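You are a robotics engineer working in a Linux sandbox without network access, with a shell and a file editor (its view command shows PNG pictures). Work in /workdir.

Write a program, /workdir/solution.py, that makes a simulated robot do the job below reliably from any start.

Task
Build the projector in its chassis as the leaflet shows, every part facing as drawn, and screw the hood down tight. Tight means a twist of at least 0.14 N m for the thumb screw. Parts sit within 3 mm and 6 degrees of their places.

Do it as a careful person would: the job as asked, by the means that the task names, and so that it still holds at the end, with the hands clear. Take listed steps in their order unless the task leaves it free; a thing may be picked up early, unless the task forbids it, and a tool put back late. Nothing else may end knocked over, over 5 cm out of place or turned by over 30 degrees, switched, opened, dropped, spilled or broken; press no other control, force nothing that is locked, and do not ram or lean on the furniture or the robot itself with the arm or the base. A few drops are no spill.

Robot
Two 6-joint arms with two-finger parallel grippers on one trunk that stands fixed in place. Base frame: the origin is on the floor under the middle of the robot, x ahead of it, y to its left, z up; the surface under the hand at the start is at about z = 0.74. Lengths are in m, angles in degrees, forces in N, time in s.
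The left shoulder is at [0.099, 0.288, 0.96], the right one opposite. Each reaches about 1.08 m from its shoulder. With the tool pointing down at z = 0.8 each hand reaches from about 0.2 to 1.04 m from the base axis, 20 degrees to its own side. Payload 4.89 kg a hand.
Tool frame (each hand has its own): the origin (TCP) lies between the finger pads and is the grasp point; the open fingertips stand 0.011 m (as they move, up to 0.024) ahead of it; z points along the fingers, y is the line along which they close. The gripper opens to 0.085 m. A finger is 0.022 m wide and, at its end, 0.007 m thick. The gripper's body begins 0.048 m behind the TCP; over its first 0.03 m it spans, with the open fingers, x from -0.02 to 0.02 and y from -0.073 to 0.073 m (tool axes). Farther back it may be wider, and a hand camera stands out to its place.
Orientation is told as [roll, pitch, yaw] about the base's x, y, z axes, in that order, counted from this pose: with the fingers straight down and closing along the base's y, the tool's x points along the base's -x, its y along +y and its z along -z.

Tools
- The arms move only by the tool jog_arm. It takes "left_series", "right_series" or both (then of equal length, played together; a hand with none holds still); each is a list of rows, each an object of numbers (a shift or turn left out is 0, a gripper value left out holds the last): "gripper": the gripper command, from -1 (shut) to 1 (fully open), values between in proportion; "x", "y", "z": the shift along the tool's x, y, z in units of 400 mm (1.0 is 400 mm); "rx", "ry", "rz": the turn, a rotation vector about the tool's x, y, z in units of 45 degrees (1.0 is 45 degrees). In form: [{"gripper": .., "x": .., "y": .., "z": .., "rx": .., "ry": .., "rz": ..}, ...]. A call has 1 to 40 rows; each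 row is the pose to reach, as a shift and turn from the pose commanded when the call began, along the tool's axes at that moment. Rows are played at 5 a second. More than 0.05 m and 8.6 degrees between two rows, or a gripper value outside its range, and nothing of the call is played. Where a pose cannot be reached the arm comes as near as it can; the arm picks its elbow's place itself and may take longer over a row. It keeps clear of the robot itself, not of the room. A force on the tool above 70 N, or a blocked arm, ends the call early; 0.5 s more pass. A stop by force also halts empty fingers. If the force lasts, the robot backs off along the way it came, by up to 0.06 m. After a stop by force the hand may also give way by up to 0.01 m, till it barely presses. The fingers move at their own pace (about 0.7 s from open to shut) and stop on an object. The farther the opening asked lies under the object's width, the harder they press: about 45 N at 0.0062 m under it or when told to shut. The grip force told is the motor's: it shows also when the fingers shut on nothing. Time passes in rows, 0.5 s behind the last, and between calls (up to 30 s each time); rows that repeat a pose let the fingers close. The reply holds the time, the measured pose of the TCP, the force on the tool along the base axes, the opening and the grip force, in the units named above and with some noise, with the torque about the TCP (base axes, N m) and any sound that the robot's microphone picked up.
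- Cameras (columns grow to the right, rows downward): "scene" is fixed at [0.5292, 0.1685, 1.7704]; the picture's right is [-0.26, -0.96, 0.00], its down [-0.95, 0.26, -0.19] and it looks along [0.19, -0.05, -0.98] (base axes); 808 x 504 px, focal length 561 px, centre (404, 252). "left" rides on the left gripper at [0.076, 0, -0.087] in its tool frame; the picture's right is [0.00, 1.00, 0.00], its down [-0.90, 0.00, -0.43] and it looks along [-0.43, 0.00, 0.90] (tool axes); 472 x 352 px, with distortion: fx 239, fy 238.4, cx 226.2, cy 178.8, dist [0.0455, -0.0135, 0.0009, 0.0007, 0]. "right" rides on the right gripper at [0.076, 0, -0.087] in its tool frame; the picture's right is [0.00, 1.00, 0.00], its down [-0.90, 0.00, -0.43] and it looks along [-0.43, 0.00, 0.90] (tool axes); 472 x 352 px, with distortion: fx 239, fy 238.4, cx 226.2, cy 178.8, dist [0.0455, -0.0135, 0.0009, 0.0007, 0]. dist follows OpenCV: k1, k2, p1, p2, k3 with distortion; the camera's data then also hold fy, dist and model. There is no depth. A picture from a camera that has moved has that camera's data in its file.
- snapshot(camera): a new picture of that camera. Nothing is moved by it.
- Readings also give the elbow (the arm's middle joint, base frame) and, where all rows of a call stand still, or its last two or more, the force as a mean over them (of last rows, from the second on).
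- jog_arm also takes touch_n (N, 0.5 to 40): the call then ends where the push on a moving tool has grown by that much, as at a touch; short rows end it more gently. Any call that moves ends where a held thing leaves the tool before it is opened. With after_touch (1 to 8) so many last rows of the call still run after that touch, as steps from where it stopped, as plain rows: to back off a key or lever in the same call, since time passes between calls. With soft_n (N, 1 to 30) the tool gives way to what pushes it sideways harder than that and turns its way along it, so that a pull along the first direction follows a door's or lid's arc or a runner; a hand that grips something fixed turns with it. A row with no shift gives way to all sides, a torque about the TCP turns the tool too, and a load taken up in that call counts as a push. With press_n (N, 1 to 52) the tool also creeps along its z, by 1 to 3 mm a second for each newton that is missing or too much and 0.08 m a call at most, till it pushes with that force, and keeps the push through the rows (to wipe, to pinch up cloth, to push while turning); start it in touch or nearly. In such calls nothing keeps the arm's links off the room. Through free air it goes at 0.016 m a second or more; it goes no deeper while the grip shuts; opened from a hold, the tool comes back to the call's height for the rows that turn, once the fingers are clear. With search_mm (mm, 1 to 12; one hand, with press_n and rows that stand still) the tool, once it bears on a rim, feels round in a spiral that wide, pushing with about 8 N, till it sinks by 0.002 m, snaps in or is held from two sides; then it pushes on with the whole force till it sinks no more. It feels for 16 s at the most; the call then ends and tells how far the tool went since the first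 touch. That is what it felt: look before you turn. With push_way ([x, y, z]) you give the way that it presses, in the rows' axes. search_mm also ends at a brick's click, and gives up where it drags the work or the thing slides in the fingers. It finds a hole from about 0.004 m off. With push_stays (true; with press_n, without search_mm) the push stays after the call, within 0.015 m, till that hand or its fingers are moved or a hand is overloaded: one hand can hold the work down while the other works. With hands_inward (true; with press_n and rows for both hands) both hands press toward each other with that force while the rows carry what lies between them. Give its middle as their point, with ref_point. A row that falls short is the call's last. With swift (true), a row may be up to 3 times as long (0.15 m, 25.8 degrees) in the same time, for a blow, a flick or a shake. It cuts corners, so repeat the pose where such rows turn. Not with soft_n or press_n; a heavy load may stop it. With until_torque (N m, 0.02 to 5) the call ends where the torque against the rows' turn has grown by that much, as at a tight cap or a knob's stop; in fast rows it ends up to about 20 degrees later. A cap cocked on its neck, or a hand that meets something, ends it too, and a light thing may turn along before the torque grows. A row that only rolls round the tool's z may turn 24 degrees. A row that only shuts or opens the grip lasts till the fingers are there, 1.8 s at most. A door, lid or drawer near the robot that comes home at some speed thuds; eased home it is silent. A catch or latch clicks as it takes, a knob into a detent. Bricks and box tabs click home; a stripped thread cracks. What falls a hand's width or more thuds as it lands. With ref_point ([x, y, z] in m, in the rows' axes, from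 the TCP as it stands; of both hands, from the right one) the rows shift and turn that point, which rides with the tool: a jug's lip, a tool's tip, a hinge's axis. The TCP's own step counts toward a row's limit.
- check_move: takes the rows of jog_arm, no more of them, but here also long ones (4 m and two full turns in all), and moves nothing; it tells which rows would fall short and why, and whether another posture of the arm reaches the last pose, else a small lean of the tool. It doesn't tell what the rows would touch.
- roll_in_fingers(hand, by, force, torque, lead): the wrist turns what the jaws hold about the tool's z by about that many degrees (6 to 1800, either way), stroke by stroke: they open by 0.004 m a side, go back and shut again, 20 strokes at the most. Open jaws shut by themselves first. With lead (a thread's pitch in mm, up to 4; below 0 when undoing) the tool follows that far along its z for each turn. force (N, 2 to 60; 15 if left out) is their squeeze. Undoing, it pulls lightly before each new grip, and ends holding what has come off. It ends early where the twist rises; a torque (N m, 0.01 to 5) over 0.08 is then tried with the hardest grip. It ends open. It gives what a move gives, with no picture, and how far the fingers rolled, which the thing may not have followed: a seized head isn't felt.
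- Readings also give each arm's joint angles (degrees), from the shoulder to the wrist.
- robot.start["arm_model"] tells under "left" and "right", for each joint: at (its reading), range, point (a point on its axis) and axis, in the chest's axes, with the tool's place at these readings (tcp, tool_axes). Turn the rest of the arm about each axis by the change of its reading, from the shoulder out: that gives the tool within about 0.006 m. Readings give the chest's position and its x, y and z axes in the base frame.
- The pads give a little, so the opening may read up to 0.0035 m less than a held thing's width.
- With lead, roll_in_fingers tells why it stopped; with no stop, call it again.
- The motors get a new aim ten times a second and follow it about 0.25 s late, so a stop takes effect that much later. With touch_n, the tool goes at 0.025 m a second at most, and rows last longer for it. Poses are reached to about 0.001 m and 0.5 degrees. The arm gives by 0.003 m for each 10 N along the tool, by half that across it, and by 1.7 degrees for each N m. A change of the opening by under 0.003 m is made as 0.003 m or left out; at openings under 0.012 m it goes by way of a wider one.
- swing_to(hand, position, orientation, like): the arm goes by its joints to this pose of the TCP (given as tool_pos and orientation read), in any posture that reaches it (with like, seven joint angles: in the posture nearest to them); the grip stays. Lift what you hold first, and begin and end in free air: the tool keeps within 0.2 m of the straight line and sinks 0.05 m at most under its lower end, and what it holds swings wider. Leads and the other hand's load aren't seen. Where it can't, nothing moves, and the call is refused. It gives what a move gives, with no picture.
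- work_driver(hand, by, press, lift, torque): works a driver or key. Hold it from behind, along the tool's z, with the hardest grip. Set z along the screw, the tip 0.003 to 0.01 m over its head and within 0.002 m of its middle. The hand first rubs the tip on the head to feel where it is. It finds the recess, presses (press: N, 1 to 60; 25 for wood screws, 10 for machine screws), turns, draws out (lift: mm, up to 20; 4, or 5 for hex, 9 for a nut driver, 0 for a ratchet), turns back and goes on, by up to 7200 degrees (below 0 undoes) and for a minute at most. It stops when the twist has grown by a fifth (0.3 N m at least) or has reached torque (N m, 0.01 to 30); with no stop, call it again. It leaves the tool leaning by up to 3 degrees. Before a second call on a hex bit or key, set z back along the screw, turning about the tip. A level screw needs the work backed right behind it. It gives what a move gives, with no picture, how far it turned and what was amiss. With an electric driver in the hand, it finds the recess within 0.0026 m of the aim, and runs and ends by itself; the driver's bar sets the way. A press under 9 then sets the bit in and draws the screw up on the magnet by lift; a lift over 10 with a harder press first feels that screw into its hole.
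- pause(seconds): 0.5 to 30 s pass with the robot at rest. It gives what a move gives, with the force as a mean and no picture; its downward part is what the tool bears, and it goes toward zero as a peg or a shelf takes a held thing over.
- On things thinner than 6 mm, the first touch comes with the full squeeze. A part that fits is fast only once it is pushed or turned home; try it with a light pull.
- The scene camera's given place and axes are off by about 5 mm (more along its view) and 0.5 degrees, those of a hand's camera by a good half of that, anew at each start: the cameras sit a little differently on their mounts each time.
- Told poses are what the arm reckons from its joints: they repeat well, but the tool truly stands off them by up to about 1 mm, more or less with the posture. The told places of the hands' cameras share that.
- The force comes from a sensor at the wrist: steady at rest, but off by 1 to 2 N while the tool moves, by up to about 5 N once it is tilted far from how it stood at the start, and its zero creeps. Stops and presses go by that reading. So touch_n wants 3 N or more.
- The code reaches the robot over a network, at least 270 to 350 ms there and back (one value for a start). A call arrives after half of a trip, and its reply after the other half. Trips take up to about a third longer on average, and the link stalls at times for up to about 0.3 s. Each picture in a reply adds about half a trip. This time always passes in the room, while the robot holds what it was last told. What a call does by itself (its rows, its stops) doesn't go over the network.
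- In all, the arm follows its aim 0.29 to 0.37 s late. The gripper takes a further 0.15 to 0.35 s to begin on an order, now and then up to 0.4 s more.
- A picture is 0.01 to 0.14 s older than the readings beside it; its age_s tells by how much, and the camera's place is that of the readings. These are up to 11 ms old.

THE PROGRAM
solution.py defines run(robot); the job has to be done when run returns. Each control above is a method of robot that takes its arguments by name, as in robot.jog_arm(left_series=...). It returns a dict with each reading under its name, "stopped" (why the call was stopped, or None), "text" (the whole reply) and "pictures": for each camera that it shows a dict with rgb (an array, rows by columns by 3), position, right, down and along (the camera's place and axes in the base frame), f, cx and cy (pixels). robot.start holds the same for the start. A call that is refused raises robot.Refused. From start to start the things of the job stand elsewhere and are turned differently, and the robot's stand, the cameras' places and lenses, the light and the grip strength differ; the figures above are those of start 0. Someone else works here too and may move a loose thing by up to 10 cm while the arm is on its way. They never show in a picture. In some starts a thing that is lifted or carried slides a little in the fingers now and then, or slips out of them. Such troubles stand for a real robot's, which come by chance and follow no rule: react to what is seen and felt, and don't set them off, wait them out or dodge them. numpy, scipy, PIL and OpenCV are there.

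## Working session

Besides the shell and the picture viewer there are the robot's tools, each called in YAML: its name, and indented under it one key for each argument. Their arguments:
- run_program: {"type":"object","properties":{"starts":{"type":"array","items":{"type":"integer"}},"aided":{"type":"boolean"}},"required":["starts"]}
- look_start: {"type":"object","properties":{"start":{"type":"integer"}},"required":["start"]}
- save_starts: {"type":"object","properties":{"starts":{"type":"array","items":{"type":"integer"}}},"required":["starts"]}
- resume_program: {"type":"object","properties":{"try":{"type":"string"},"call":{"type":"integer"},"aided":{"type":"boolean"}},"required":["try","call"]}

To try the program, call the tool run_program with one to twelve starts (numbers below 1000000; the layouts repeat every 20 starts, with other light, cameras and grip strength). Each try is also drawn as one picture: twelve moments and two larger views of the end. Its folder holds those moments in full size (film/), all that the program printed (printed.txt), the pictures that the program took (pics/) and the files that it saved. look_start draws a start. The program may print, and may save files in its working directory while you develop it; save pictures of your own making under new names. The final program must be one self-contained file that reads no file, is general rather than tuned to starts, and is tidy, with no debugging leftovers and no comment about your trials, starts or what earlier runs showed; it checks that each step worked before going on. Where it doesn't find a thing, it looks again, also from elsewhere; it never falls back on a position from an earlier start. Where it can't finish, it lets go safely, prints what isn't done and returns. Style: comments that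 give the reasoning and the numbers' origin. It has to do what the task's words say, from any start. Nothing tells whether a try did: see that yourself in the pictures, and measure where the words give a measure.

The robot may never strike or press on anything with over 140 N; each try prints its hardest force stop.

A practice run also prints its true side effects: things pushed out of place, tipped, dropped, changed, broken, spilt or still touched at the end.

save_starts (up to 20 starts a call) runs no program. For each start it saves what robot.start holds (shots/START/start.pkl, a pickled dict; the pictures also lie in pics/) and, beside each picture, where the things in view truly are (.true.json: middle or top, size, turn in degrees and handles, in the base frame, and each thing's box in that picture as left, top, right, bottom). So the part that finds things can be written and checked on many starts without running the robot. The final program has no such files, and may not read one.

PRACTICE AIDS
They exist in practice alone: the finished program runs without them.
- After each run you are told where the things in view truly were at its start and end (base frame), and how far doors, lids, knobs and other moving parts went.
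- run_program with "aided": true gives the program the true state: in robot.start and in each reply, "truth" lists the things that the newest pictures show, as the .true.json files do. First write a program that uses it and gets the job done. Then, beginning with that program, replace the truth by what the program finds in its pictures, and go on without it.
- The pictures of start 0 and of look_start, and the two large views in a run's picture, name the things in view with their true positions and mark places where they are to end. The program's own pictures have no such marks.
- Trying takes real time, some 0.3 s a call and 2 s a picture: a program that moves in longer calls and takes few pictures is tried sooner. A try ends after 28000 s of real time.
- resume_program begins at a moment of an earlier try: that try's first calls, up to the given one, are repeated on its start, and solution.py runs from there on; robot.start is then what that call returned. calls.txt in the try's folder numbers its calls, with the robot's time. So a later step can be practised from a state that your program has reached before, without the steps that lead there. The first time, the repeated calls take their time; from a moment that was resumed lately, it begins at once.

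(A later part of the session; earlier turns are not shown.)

View /workdir/dev/out/a.png

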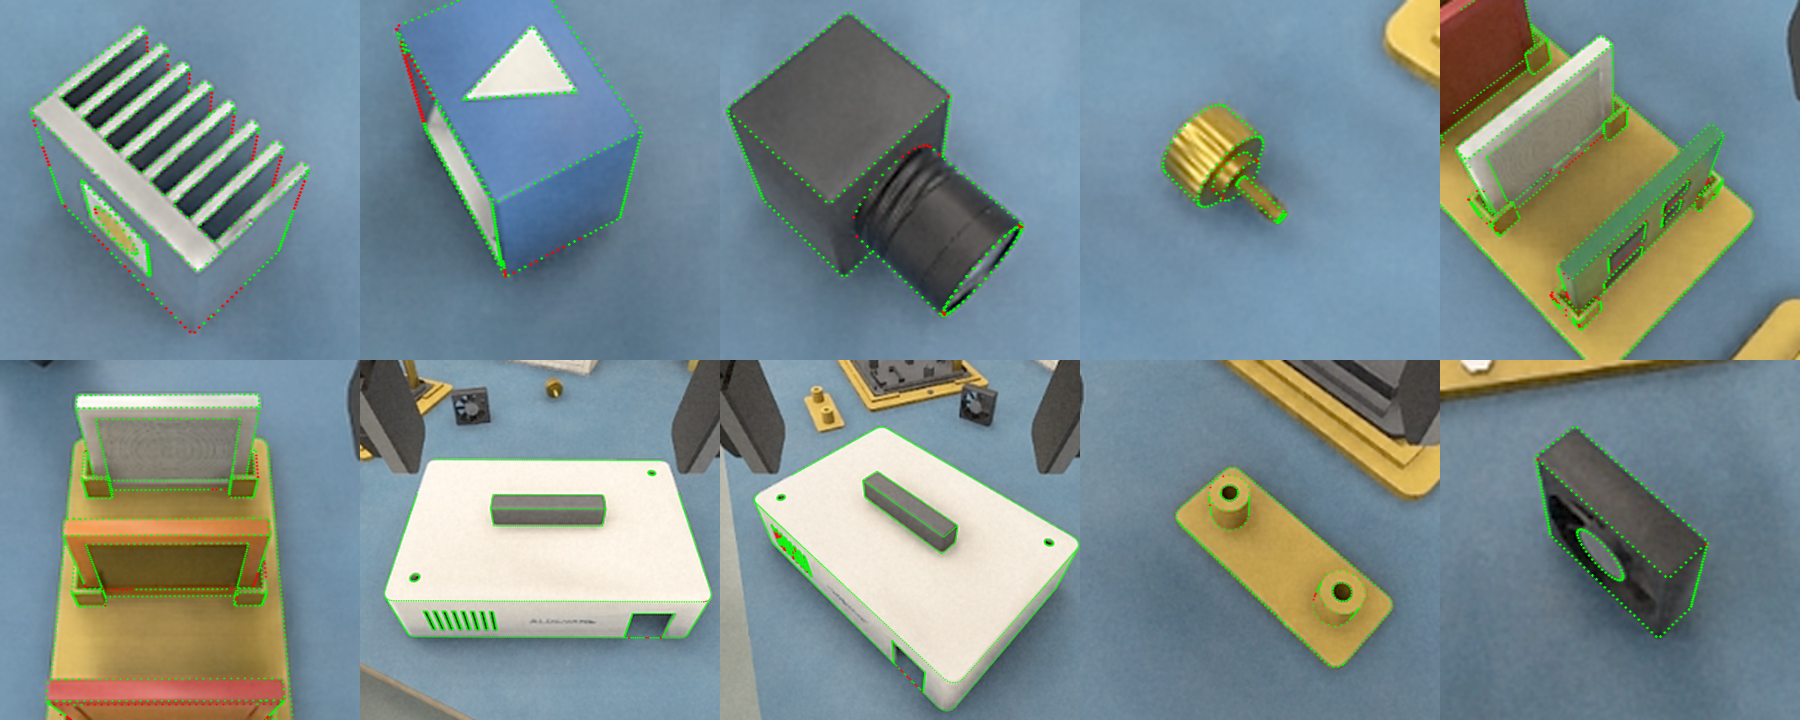

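```bash
cd /workdir; ls -la . dev dev/src runs; cat dev/src/10_geometry.py
```

```text
.:
total 36
drwxr-xr-x  7 agent agent 4096 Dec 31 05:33 .
drwxr-xr-x 22 root  root  4096 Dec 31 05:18 ..
drwxr-xr-x  4 agent agent 4096 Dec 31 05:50 dev
drwxr-xr-x  2 agent agent 4096 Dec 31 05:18 pics
drwxr-xr-x 18 agent agent 4096 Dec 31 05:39 runs
drwxr-xr-x 22 agent agent 4096 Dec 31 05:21 shots
-rw-r--r--  1 agent agent 4896 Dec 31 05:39 solution.py
drwxr-xr-x  3 agent agent 4096 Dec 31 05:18 start0

dev:
total 68
drwxr-xr-x 4 agent agent 4096 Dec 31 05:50 .
drwxr-xr-x 7 agent agent 4096 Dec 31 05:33 ..
-rw-r--r-- 1 agent agent 1568 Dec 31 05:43 ba.py
-rw-r--r-- 1 agent agent  224 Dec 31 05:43 cal4l.npy
-rw-r--r-- 1 agent agent 1856 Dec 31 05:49 chassis_fit.pkl
-rw-r--r-- 1 agent agent 2476 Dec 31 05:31 lib0.py
-rw-r--r-- 1 agent agent 2664 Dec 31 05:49 meas1.py
-rw-r--r-- 1 agent agent 4494 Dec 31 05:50 meas2.py
-rw-r--r-- 1 agent agent 6552 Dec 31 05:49 meas_core.py
-rw-r--r-- 1 agent agent 1050 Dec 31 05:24 mont.py
-rw-r--r-- 1 agent agent  224 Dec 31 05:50 mounts19.npy
-rw-r--r-- 1 agent agent 1341 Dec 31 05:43 ortho.py
drwxr-xr-x 2 agent agent 4096 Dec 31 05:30 out
drwxr-xr-x 2 agent agent 4096 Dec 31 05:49 src

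dev/src:
total 16
drwxr-xr-x 2 agent agent 4096 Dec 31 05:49 .
drwxr-xr-x 4 agent agent 4096 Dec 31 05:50 ..
-rw-r--r-- 1 agent agent 6655 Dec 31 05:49 10_geometry.py

runs:
total 72
drwxr-xr-x 18 agent agent 4096 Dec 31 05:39 .
drwxr-xr-x  7 agent agent 4096 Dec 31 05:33 ..
drwxr-xr-x  3 agent agent 4096 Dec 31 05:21 002_start3
drwxr-xr-x  4 agent agent 4096 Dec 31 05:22 003_start3
drwxr-xr-x  4 agent agent 4096 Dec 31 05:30 004_start19
drwxr-xr-x  4 agent agent 4096 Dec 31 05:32 005_start13
drwxr-xr-x  4 agent agent 4096 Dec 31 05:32 005_start3
drwxr-xr-x  4 agent agent 4096 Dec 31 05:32 005_start4
drwxr-xr-x  4 agent agent 4096 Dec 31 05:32 005_start6
drwxr-xr-x  4 agent agent 4096 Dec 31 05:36 006_start13
drwxr-xr-x  4 agent agent 4096 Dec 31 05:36 006_start15
drwxr-xr-x  4 agent agent 4096 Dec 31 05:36 006_start16
drwxr-xr-x  4 agent agent 4096 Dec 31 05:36 006_start18
drwxr-xr-x  4 agent agent 4096 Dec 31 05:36 006_start3
drwxr-xr-x  4 agent agent 4096 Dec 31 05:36 006_start4
drwxr-xr-x  4 agent agent 4096 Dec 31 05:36 006_start6
drwxr-xr-x  4 agent agent 4096 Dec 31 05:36 006_start9
drwxr-xr-x  4 agent agent 4096 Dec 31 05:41 007_start19
import itertools
from collections import namedtuple
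from functools import cached_property, lru_cache

import cv2
import numpy as np
from scipy.spatial import ConvexHull, cKDTree
from scipy.spatial.transform import Rotation

X, Y, Z = np.eye(3)


# ---------------------------------------------------------------------------
# Poses (4 x 4 matrices) and shapes
# ---------------------------------------------------------------------------

def pose(at=(0, 0, 0), turn=(0, 0, 0)):
    """The pose with this origin and this rotation vector."""
    result = np.eye(4)
    result[:3, :3] = Rotation.from_rotvec(np.array(turn, float), degrees=True).as_matrix()
    result[:3, 3] = at
    return result


def inverse(frame):
    return np.linalg.inv(frame)


def carry(frame, points):
    """Points given in a frame, in that frame's parent."""
    return np.asarray(points) @ frame[:3, :3].T + frame[:3, 3]


def moved(frame, shift=(0, 0, 0), turn=(0, 0, 0)):
    """A pose shifted along, and turned in place about, its parent's axes."""
    result = pose(frame[:3, 3] + shift, turn)
    result[:3, :3] = result[:3, :3] @ frame[:3, :3]
    return result


def difference(start, end):
    """The shift and turn with which `moved` takes start to end."""
    turn = Rotation.from_matrix(end[:3, :3] @ start[:3, :3].T).as_rotvec(degrees=True)
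    return end[:3, 3] - start[:3, 3], turn


def apart(start, end):
    """The distance and the angle between two poses."""
    return tuple(float(np.linalg.norm(v)) for v in difference(start, end))


def unit(vectors):
    return vectors / np.maximum(np.linalg.norm(vectors, axis=-1, keepdims=True), 1e-9)


def angle(a, b):
    return np.degrees(np.arccos(np.clip(np.sum(unit(a) * unit(b), axis=-1), -1, 1)))


def turn_onto(a, b):
    """The shortest rotation vector that takes direction a to direction b."""
    axis = np.cross(a, b)
    if np.linalg.norm(axis) < 1e-9:
        axis = np.cross(a, np.eye(3)[np.argmin(np.abs(a))])
    return unit(axis) * angle(a, b)


class Solid:
    """The convex hull of some corners, in one paint."""

    def __init__(self, corners, paint):
        self.corners = np.asarray(corners, float)
        self.paint = paint

    def at(self, frame):
        return Solid(carry(frame, self.corners), self.paint)

    @cached_property
    def faces_and_edges(self):
        """Face planes, and edges as (corner, corner, face, face)."""
        hull = ConvexHull(self.corners)
        planes, face = np.unique(hull.equations.round(4) + 0.0, axis=0, return_inverse=True)
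        edges = [(*np.delete(hull.simplices[i], k), face[i], face[j])
                 for i, row in enumerate(hull.neighbors) for k, j in enumerate(row)
                 if face[i] < face[j]]
        return planes, np.array(edges)


def span(size):
    """A pair is taken as it is, a number as a width about zero."""
    return (-size / 2, size / 2) if np.isscalar(size) else size


def prism(outline, heights, paint, axis=2):
    """An outline drawn out along an axis; it is given in the two axes that follow that one."""
    return Solid(np.roll([(h, *p) for h in span(heights) for p in outline], axis, axis=1), paint)


def box(x, y, z, paint):
    return prism(list(itertools.product(span(x), span(y))), z, paint)


def rod(radius, heights, paint, centre=(0, 0), axis=2, sides=20):
    turns = np.arange(sides) * 2 * np.pi / sides
    return prism(np.c_[np.cos(turns), np.sin(turns)] * radius + centre, heights, paint, axis)


def slab(length, width, radius, heights, paint):
    """A box whose upright edges are rounded."""
    turns = np.radians([0, 22.5, 45, 67.5, 90])
    arc = np.c_[np.cos(turns), np.sin(turns)] * radius + (length / 2 - radius, width / 2 - radius)
    return prism(np.vstack([arc * s for s in itertools.product((1, -1), repeat=2)]), heights, paint)


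Edges = namedtuple('Edges', 'points tangents normals crease')


class Shape:
    """A rigid body made of solids."""

    def __init__(self, solids, spacing=1.5):
        self.solids = solids
        self.spacing = spacing
        self.corners = np.vstack([s.corners for s in solids])
        self.radius = np.linalg.norm(self.corners, axis=1).max()
        self.middles = np.array([s.corners.mean(axis=0) for s in solids])
        self.radii = np.array([np.linalg.norm(s.corners - m, axis=1).max()
                               for s, m in zip(solids, self.middles)])

    @cached_property
    def edges(self):
        """Points along all edges, each with its edge's direction and its two faces' normals."""
        rows = []
        for solid in self.solids:
            planes, edges = solid.faces_and_edges
            for i, j, left, right in edges:
                a, b = solid.corners[[i, j]]
                count = max(1, round(np.linalg.norm(b - a) / self.spacing))
                rows += [(a + (b - a) * (k + 0.5) / count, b - a, planes[left, :3], planes[right, :3])
                         for k in range(count)]
        rows = np.array(rows)
        # The facets of a round surface meet at under 35 degrees; they only show as its outline.
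        return Edges(rows[:, 0], unit(rows[:, 1]), rows[:, 2:], angle(rows[:, 2], rows[:, 3]) > 35)


Hits = namedtuple('Hits', 'distance body paint normal')


def cast(eye, rays, bodies):
    """What unit rays from one point hit first among (shape, pose) pairs."""
    count = len(rays)
    hits = Hits(np.full(count, np.inf), np.full(count, -1), np.zeros(count, int), np.tile(Z, (count, 1)))
    for number, (shape, frame) in enumerate(bodies):
        start = carry(inverse(frame), eye)
        near = np.flatnonzero(start @ start - (rays @ (frame[:3, 3] - eye)) ** 2 < shape.radius ** 2)
        local = rays[near] @ frame[:3, :3]
        for solid, middle, radius in zip(shape.solids, shape.middles - start, shape.radii):
            some = np.flatnonzero((local @ middle) ** 2 > middle @ middle - radius ** 2)
            if not len(some):
                continue
            planes = solid.faces_and_edges[0]
            slope = planes[:, :3] @ local[some].T + 1e-12
            reach = -(planes[:, :3] @ start + planes[:, 3])[:, None] / slope
            entries = np.where(slope < 0, reach, -np.inf)
            entry = entries.max(axis=0)
            hit = ((entry > 0) & (entry < np.where(slope > 0, reach, np.inf).min(axis=0))
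                   & (entry < hits.distance[near[some]]))
            index = near[some[hit]]
            hits.distance[index] = entry[hit]
            hits.body[index] = number
            hits.paint[index] = PAINT_NUMBER[solid.paint]
            hits.normal[index] = planes[entries[:, hit].argmax(axis=0), :3] @ frame[:3, :3].T
    return hits
```

```bash
cd /workdir; cat dev/lib0.py; cat dev/meas_core.py; cat dev/mont.py
```

```text
import numpy as np, pickle
from scipy.spatial.transform import Rotation as Rot
R0=np.diag([-1.,1.,-1.])
def rot(roll=0,pitch=0,yaw=0): return Rot.from_euler('xyz',[roll,pitch,yaw],degrees=True).as_matrix()@R0
def Rz(a): return Rot.from_euler('z',a,degrees=True).as_matrix()
def eul(R): return Rot.from_matrix(R@R0.T).as_euler('xyz',degrees=True)
CAM_P=np.array([0.076,0,-0.087]); CAM_A=np.array([-0.43,0,0.903])
class Arm:
    def __init__(s,robot,hand,st):
        s.robot=robot; s.hand=hand; s.st=st; s.g=1.0
    @property
    def p(s): return np.array(s.st['last'][s.hand+'_tool_pos'])
    @property
    def R(s): return rot(*s.st['last'][s.hand+'_orientation'])
    def rd(s,k): return s.st['last'][s.hand+'_'+k]
    def jog(s,rows,**kw):
        r=s.robot.jog_arm(**{s.hand+'_series':rows},**kw); s.st['last']=r
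        if r['stopped']: print('STOPPED',r['stopped'])
        return r
    def rows(s,p,R,step=0.045,ang=8,n=1):
        d=s.R.T@(np.array(p)-s.p); rv=Rot.from_matrix(s.R.T@R).as_rotvec(degrees=True)
        n=int(max(n,np.ceil(np.linalg.norm(d)/step),np.ceil(np.linalg.norm(rv)/ang)))
        return [dict(zip(('x','y','z','rx','ry','rz'),map(float,np.r_[d/0.4,rv/45]*(i+1)/n))) for i in range(n)]
    def move(s,p,R=None,step=0.045,hold=0,**kw):
        R=s.R if R is None else R
        rows=s.rows(p,R,step)
        return s.jog(rows+[rows[-1]]*hold,**kw)
    def grip(s,w,n=1):
        return s.jog([{'gripper':float(np.clip(w/0.085*2-1,-1,1))}]*n)
    def swing(s,p,R,**kw):
        r=s.robot.swing_to(hand=s.hand,position=[float(v) for v in p],orientation=[float(v) for v in eul(R)],**kw); s.st['last']=r; return r
    def snap(s,name,cam=None):
        cam=cam or s.hand
        r=s.robot.snapshot(camera=cam)
        d=dict(r['pictures'][cam]); d['tool_p']=s.p; d['tool_R']=s.R; d['truth']=r.get('truth'); d['hand']=s.hand; d['gap']=s.rd('finger_gap')
        pickle.dump(d,open(name+'.pkl','wb')); return r
    def look(s,target,R,dist):
        cp=np.array(target)-dist*(R@CAM_A)
        return s.move(cp-R@CAM_P,R)
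def ik(hand,p,R):
    s=1 if hand=='left' else -1
    W=np.array(p)-0.242*R[:,2]-[0.06,0.42*s,0.96]
    r=np.hypot(W[0],W[1]); phi=np.arctan2(W[1],W[0])+s*np.arcsin(0.134/r)
    u=np.array([np.cos(phi),np.sin(phi),0]); v=np.array([-u[1],u[0],0])
    a=np.cross(R[:,2],v); a/=np.linalg.norm(a)
    w1=W-0.1*a
    reach=np.hypot(w1@u,w1[2])
    j7=s*np.degrees(np.arctan2(-a@R[:,1],-a@R[:,0]))
    return reach,j7,-s*np.degrees(phi)
exec(open('/workdir/dev/src/10_geometry.py').read())
import pickle,glob
PAINTS={'unknown':((110,110,110),1),'table':((80,125,165),1),'yellow':((215,175,60),.65),'chassis':((90,90,95),.5),'brass':((240,200,70),.5),
'steel':((220,220,220),.6),'hole':((40,30,15),1),'white':((225,225,220),.7),'black':((60,60,60),.6),'blue':((55,90,165),.75),'orange':((220,120,50),.6),
'red':((200,60,60),.6),'green':((55,125,65),.6),'fresnel':((170,170,165),.8),'screen':((70,55,20),1),'mirror':((190,170,90),1),'led':((230,200,40),.9),'hub':((110,110,115),.7),'rotor':((40,45,50),.6)}
PAINT_NUMBER={k:i for i,k in enumerate(PAINTS)}
COL=np.array([v[0] for v in PAINTS.values()],float); SIDE=np.array([v[1] for v in PAINTS.values()])
def shade(h): return COL[h.paint]*(SIDE[h.paint]+(1-SIDE[h.paint])*np.clip(h.normal[:,2],0,1))[:,None]
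class View:
    def __init__(s,d,name=''):
        s.name=name; s.d=d
        s.f=d['f']; s.c=np.array([d['cx'],d['cy']])+OFF
        im=d['rgb']
        if 'dist' in d:
            K=np.array([[d['f'],0,s.c[0]],[0,d['fy'],s.c[1]],[0,0,1]]); K2=K.copy(); K2[1,1]=s.f
            m=cv2.initUndistortRectifyMap(K,np.array(d['dist']),None,K2,im.shape[1::-1],cv2.CV_32FC1)
            im=cv2.remap(im,*m,cv2.INTER_LANCZOS4,borderMode=cv2.BORDER_REPLICATE)
        s.rgb=im; s.im=cv2.GaussianBlur(im.astype('f4'),(0,0),0.5)
        s.told=np.eye(4); s.told[:3,:3]=Rotation.from_matrix(np.c_[d['right'],d['down'],d['along']]).as_matrix(); s.told[:3,3]=d['position']*1000
        s.T=s.told.copy()
        s.free=np.ones(im.shape[:2],'u1'); cv2.fillPoly(s.free,[np.array([[0,265],[60,260],[120,205],[152,205],[152,260],[140,320],[320,320],[298,260],[300,205],[335,205],[400,260],[471,275],[471,351],[0,351]])],0)
        s.free[:8]=0;s.free[-8:]=0;s.free[:,:12]=0;s.free[:,-14:]=0
    def project(s,P):
        q=(P-s.T[:3,3])@s.T[:3,:3]; return q[...,:2]/np.maximum(q[...,2:],1)*s.f+s.c
    def rays(s,uv): return unit(np.c_[(uv-s.c)/s.f,np.ones(len(uv))])@s.T[:3,:3].T
OFF=-0.5
def match(v,shape,T,others,R):
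    e=shape.edges; P=carry(T,e.points); eye=v.T[:3,3]
    front=np.einsum('nkj,nj->nk',e.normals@T[:3,:3].T,unit(eye-P))>0
    uv=v.project(P); ui=np.rint(uv).astype(int).clip(0,np.array(v.free.shape[::-1])-1)
    i=np.flatnonzero(np.where(e.crease,front.any(1),front.sum(1)==1)&(v.free[ui[:,1],ui[:,0]]>0))
    P=P[i];uv=uv[i]; t=v.project(P+e.tangents[i]@T[:3,:3].T*0.1)-uv; ln=np.linalg.norm(t,axis=1)*10; t=unit(t); n=t[:,::-1]*(1,-1)
    N=len(i)
    if N==0: return i,uv,n,uv,np.zeros(0)
    h=cast(eye,v.rays(np.vstack([uv,uv+.6*n,uv-.6*n])),[(shape,T)]+others)
    col=shade(h); D=h.distance.reshape(3,N).clip(0,5000)
    a,b=col[N:2*N]*np.where(D[1]>D[2]+3,.8,1)[:,None],col[2*N:]*np.where(D[2]>D[1]+3,.8,1)[:,None]
    d=a-b
    ok=(D[0]>np.linalg.norm(P-eye,axis=1)-0.3)&(np.linalg.norm(d,axis=1)>15)
    i,uv,n,t,d,ln=i[ok],uv[ok],n[ok],t[ok],d[ok],ln[ok]
    if len(i)==0: return i,uv,n,uv,np.zeros(0)
    s=np.arange(-R-1,R+1.01,0.5)
    prof=0
    for k in(-1,0,1):
        q=(uv[:,None]+s[:,None]*n[:,None]+k*t[:,None]).astype('f4')
        prof=prof+cv2.remap(v.im,q[...,0],q[...,1],cv2.INTER_CUBIC)/3
    g=np.einsum('nsc,nc->ns',prof[:,2:]-prof[:,:-2],unit(d)); s=s[2:-2]
    l,c,r=g[:,:-2],g[:,1:-1],g[:,2:]
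    sc=np.where((c>=l)&(c>r)&(c>4),np.sqrt(np.abs(c))*np.exp(-s**2/(R*R)),0); k=sc.argmax(1); j=np.arange(len(k))
    l,c,r=l[j,k],c[j,k],r[j,k]; off=s[k]+0.25*(l-r)/np.minimum(l-2*c+r,-1e-6)
    w=np.where(sc[j,k]>0,np.clip(c/25,0,1),0)*np.clip(ln,0,2)/2
    return i,uv,n,uv+np.where(w>0,off,0)[:,None]*n,w
def draw(v,ms,crop,s):
    x0,y0,x1,y1=crop; im=cv2.resize(v.rgb[y0:y1,x0:x1,::-1],None,fx=s,fy=s,interpolation=cv2.INTER_CUBIC); im=(255*(im/255.)**0.7).astype('u1')
    for i,uv,n,tg,w in ms:
        for p,ww in zip(uv,w):
            cv2.circle(im,tuple(np.rint(((p-(x0,y0)+.5)*s-.5)*4).astype(int)),3,(0,255,0) if ww>0 else (0,0,255),-1,cv2.LINE_AA,2)
    return im[::-1,::-1]
def bary(shape):
    out=[];o=0
    for solid in shape.solids:
        for i,j,_,_ in solid.faces_and_edges[1]:
            c=max(1,round(np.linalg.norm(solid.corners[i]-solid.corners[j])/shape.spacing))
            out+=[(o+i,o+j,(k+.5)/c) for k in range(c)]
        o+=len(solid.corners)
    out=np.array(out); return out[:,0].astype(int),out[:,1].astype(int),out[:,2:]
TABLE=(Shape([box((300,1400),(-900,900),(700,740),'table')]),np.eye(4))
from types import SimpleNamespace as NS
def fitgeo(build,par,T,views,mount,others,sched=(4,3,2,2,1.5,1.5),fitmount=False,posesig=(5,5,.01,.01,.01,5),vsig=0.3,fixed=(),psig=3):
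    par=dict(par); keys=[k for k in par if k not in fixed]; nk=len(keys); T0=T.copy(); offs=np.zeros((len(views),3)); mount=np.array(mount,float)
    for R in sched:
        sh=Shape(build(NS(**par))); bi,bj,bt=bary(sh); pts=lambda C:C[bi]*(1-bt)+C[bj]*bt
        P0=pts(sh.corners); dP=np.array([(pts(np.vstack([s.corners for s in build(NS(**{**par,k:par[k]+.01}))]))-P0)/.01 for k in keys]).reshape(nk,len(P0),3)
        n=nk+12+3*len(views); H=np.zeros((n,n)); b=np.zeros(n); ms=[]; rs=[]
        for vi,v in enumerate(views):
            v.T=moved(v.told@pose(mount[:3],mount[3:]),offs[vi])
            m=match(v,sh,T,others,R); ms.append(m); i,uv,nn,tg,w=m
            if not len(i): continue
            P=carry(T,P0[i]); Rc=v.T[:3,:3]; q=(P-v.T[:3,3])@Rc
            gq=np.c_[nn,-(nn*q[:,:2]).sum(1)/q[:,2]]*v.f/q[:,2:]; gw=gq@Rc.T
            J=np.zeros((len(i),n)); J[:,:nk]=np.einsum('knj,nj->nk',dP[:,i],gw@T[:3,:3])
            J[:,nk:nk+3]=gw; J[:,nk+3:nk+6]=np.radians(np.cross(P-T[:3,3],gw))
            J[:,nk+6:nk+9]=-gq; J[:,nk+9:nk+12]=-np.radians(np.cross(q,gq)); J[:,nk+12+3*vi:nk+15+3*vi]=-gw
            r=((tg-uv)*nn).sum(1); w=w/(1+(r/(R/3))**2)/4; rs.append(r[w>0.05])
            H+=J.T@(J*w[:,None]); b+=J.T@(w*r)
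        sig=np.r_[np.full(nk,psig),posesig,np.full(6,5 if fitmount else 1e-4),np.full(3*len(views),vsig)]
        cur=np.r_[np.zeros(nk),np.concatenate(difference(T0,T)),np.zeros(6),offs.ravel()]
        x=np.linalg.solve(H+np.diag(sig**-2.),b-cur/sig**2)
        for k,dx in zip(keys,x): par[k]+=dx
        T=moved(T,x[nk:nk+3],x[nk+3:nk+6]); mount+=x[nk+6:nk+12]; offs+=x[nk+12:].reshape(-1,3)
    print(' '.join(f'{k}={par[k]:.2f}' for k in keys)); print('  pose',T[:3,3].round(2),difference(T0,T)[1].round(2),'medres',np.median(abs(np.concatenate(rs))).round(3),'mount',mount.round(2))
    return par,T,mount,offs,ms
def views(pat): return [View(pickle.load(open(f,'rb')),f.split('/')[-1][:-4]) for f in sorted(glob.glob('/workdir/runs/'+pat))]
import sys,pickle,cv2,numpy as np,argparse
a=argparse.ArgumentParser(); a.add_argument('files',nargs='+'); a.add_argument('-o',default='dev/out/m.png'); a.add_argument('-s',type=float,default=1); a.add_argument('-c',type=int,default=2); a.add_argument('--crop',default=None); a.add_argument('-r',action='store_true')
a=a.parse_args()
ims=[]
for f in a.files:
    im=pickle.load(open(f,'rb'))['rgb'][...,::-1].copy() if f.endswith('pkl') else cv2.imread(f)
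    if a.crop:
        x0,y0,x1,y1=map(int,a.crop.split(',')); im=im[y0:y1,x0:x1]
    if a.r: im=im[::-1,::-1]
    im=cv2.resize(np.ascontiguousarray(im),None,fx=a.s,fy=a.s,interpolation=cv2.INTER_CUBIC if a.s>=1 else cv2.INTER_AREA)
    cv2.putText(im,'/'.join(f.split('/')[-2:])[:-4],(3,12),0,0.42,(0,255,255),1)
    ims.append(im)
h=max(i.shape[0] for i in ims); w=max(i.shape[1] for i in ims)
ims=[np.pad(i,((0,h-i.shape[0]),(0,w-i.shape[1]),(0,0))) for i in ims]
while len(ims)%a.c: ims.append(ims[0]*0)
cv2.imwrite(a.o,np.vstack([np.hstack(ims[i:i+a.c]) for i in range(0,len(ims),a.c)]))
```

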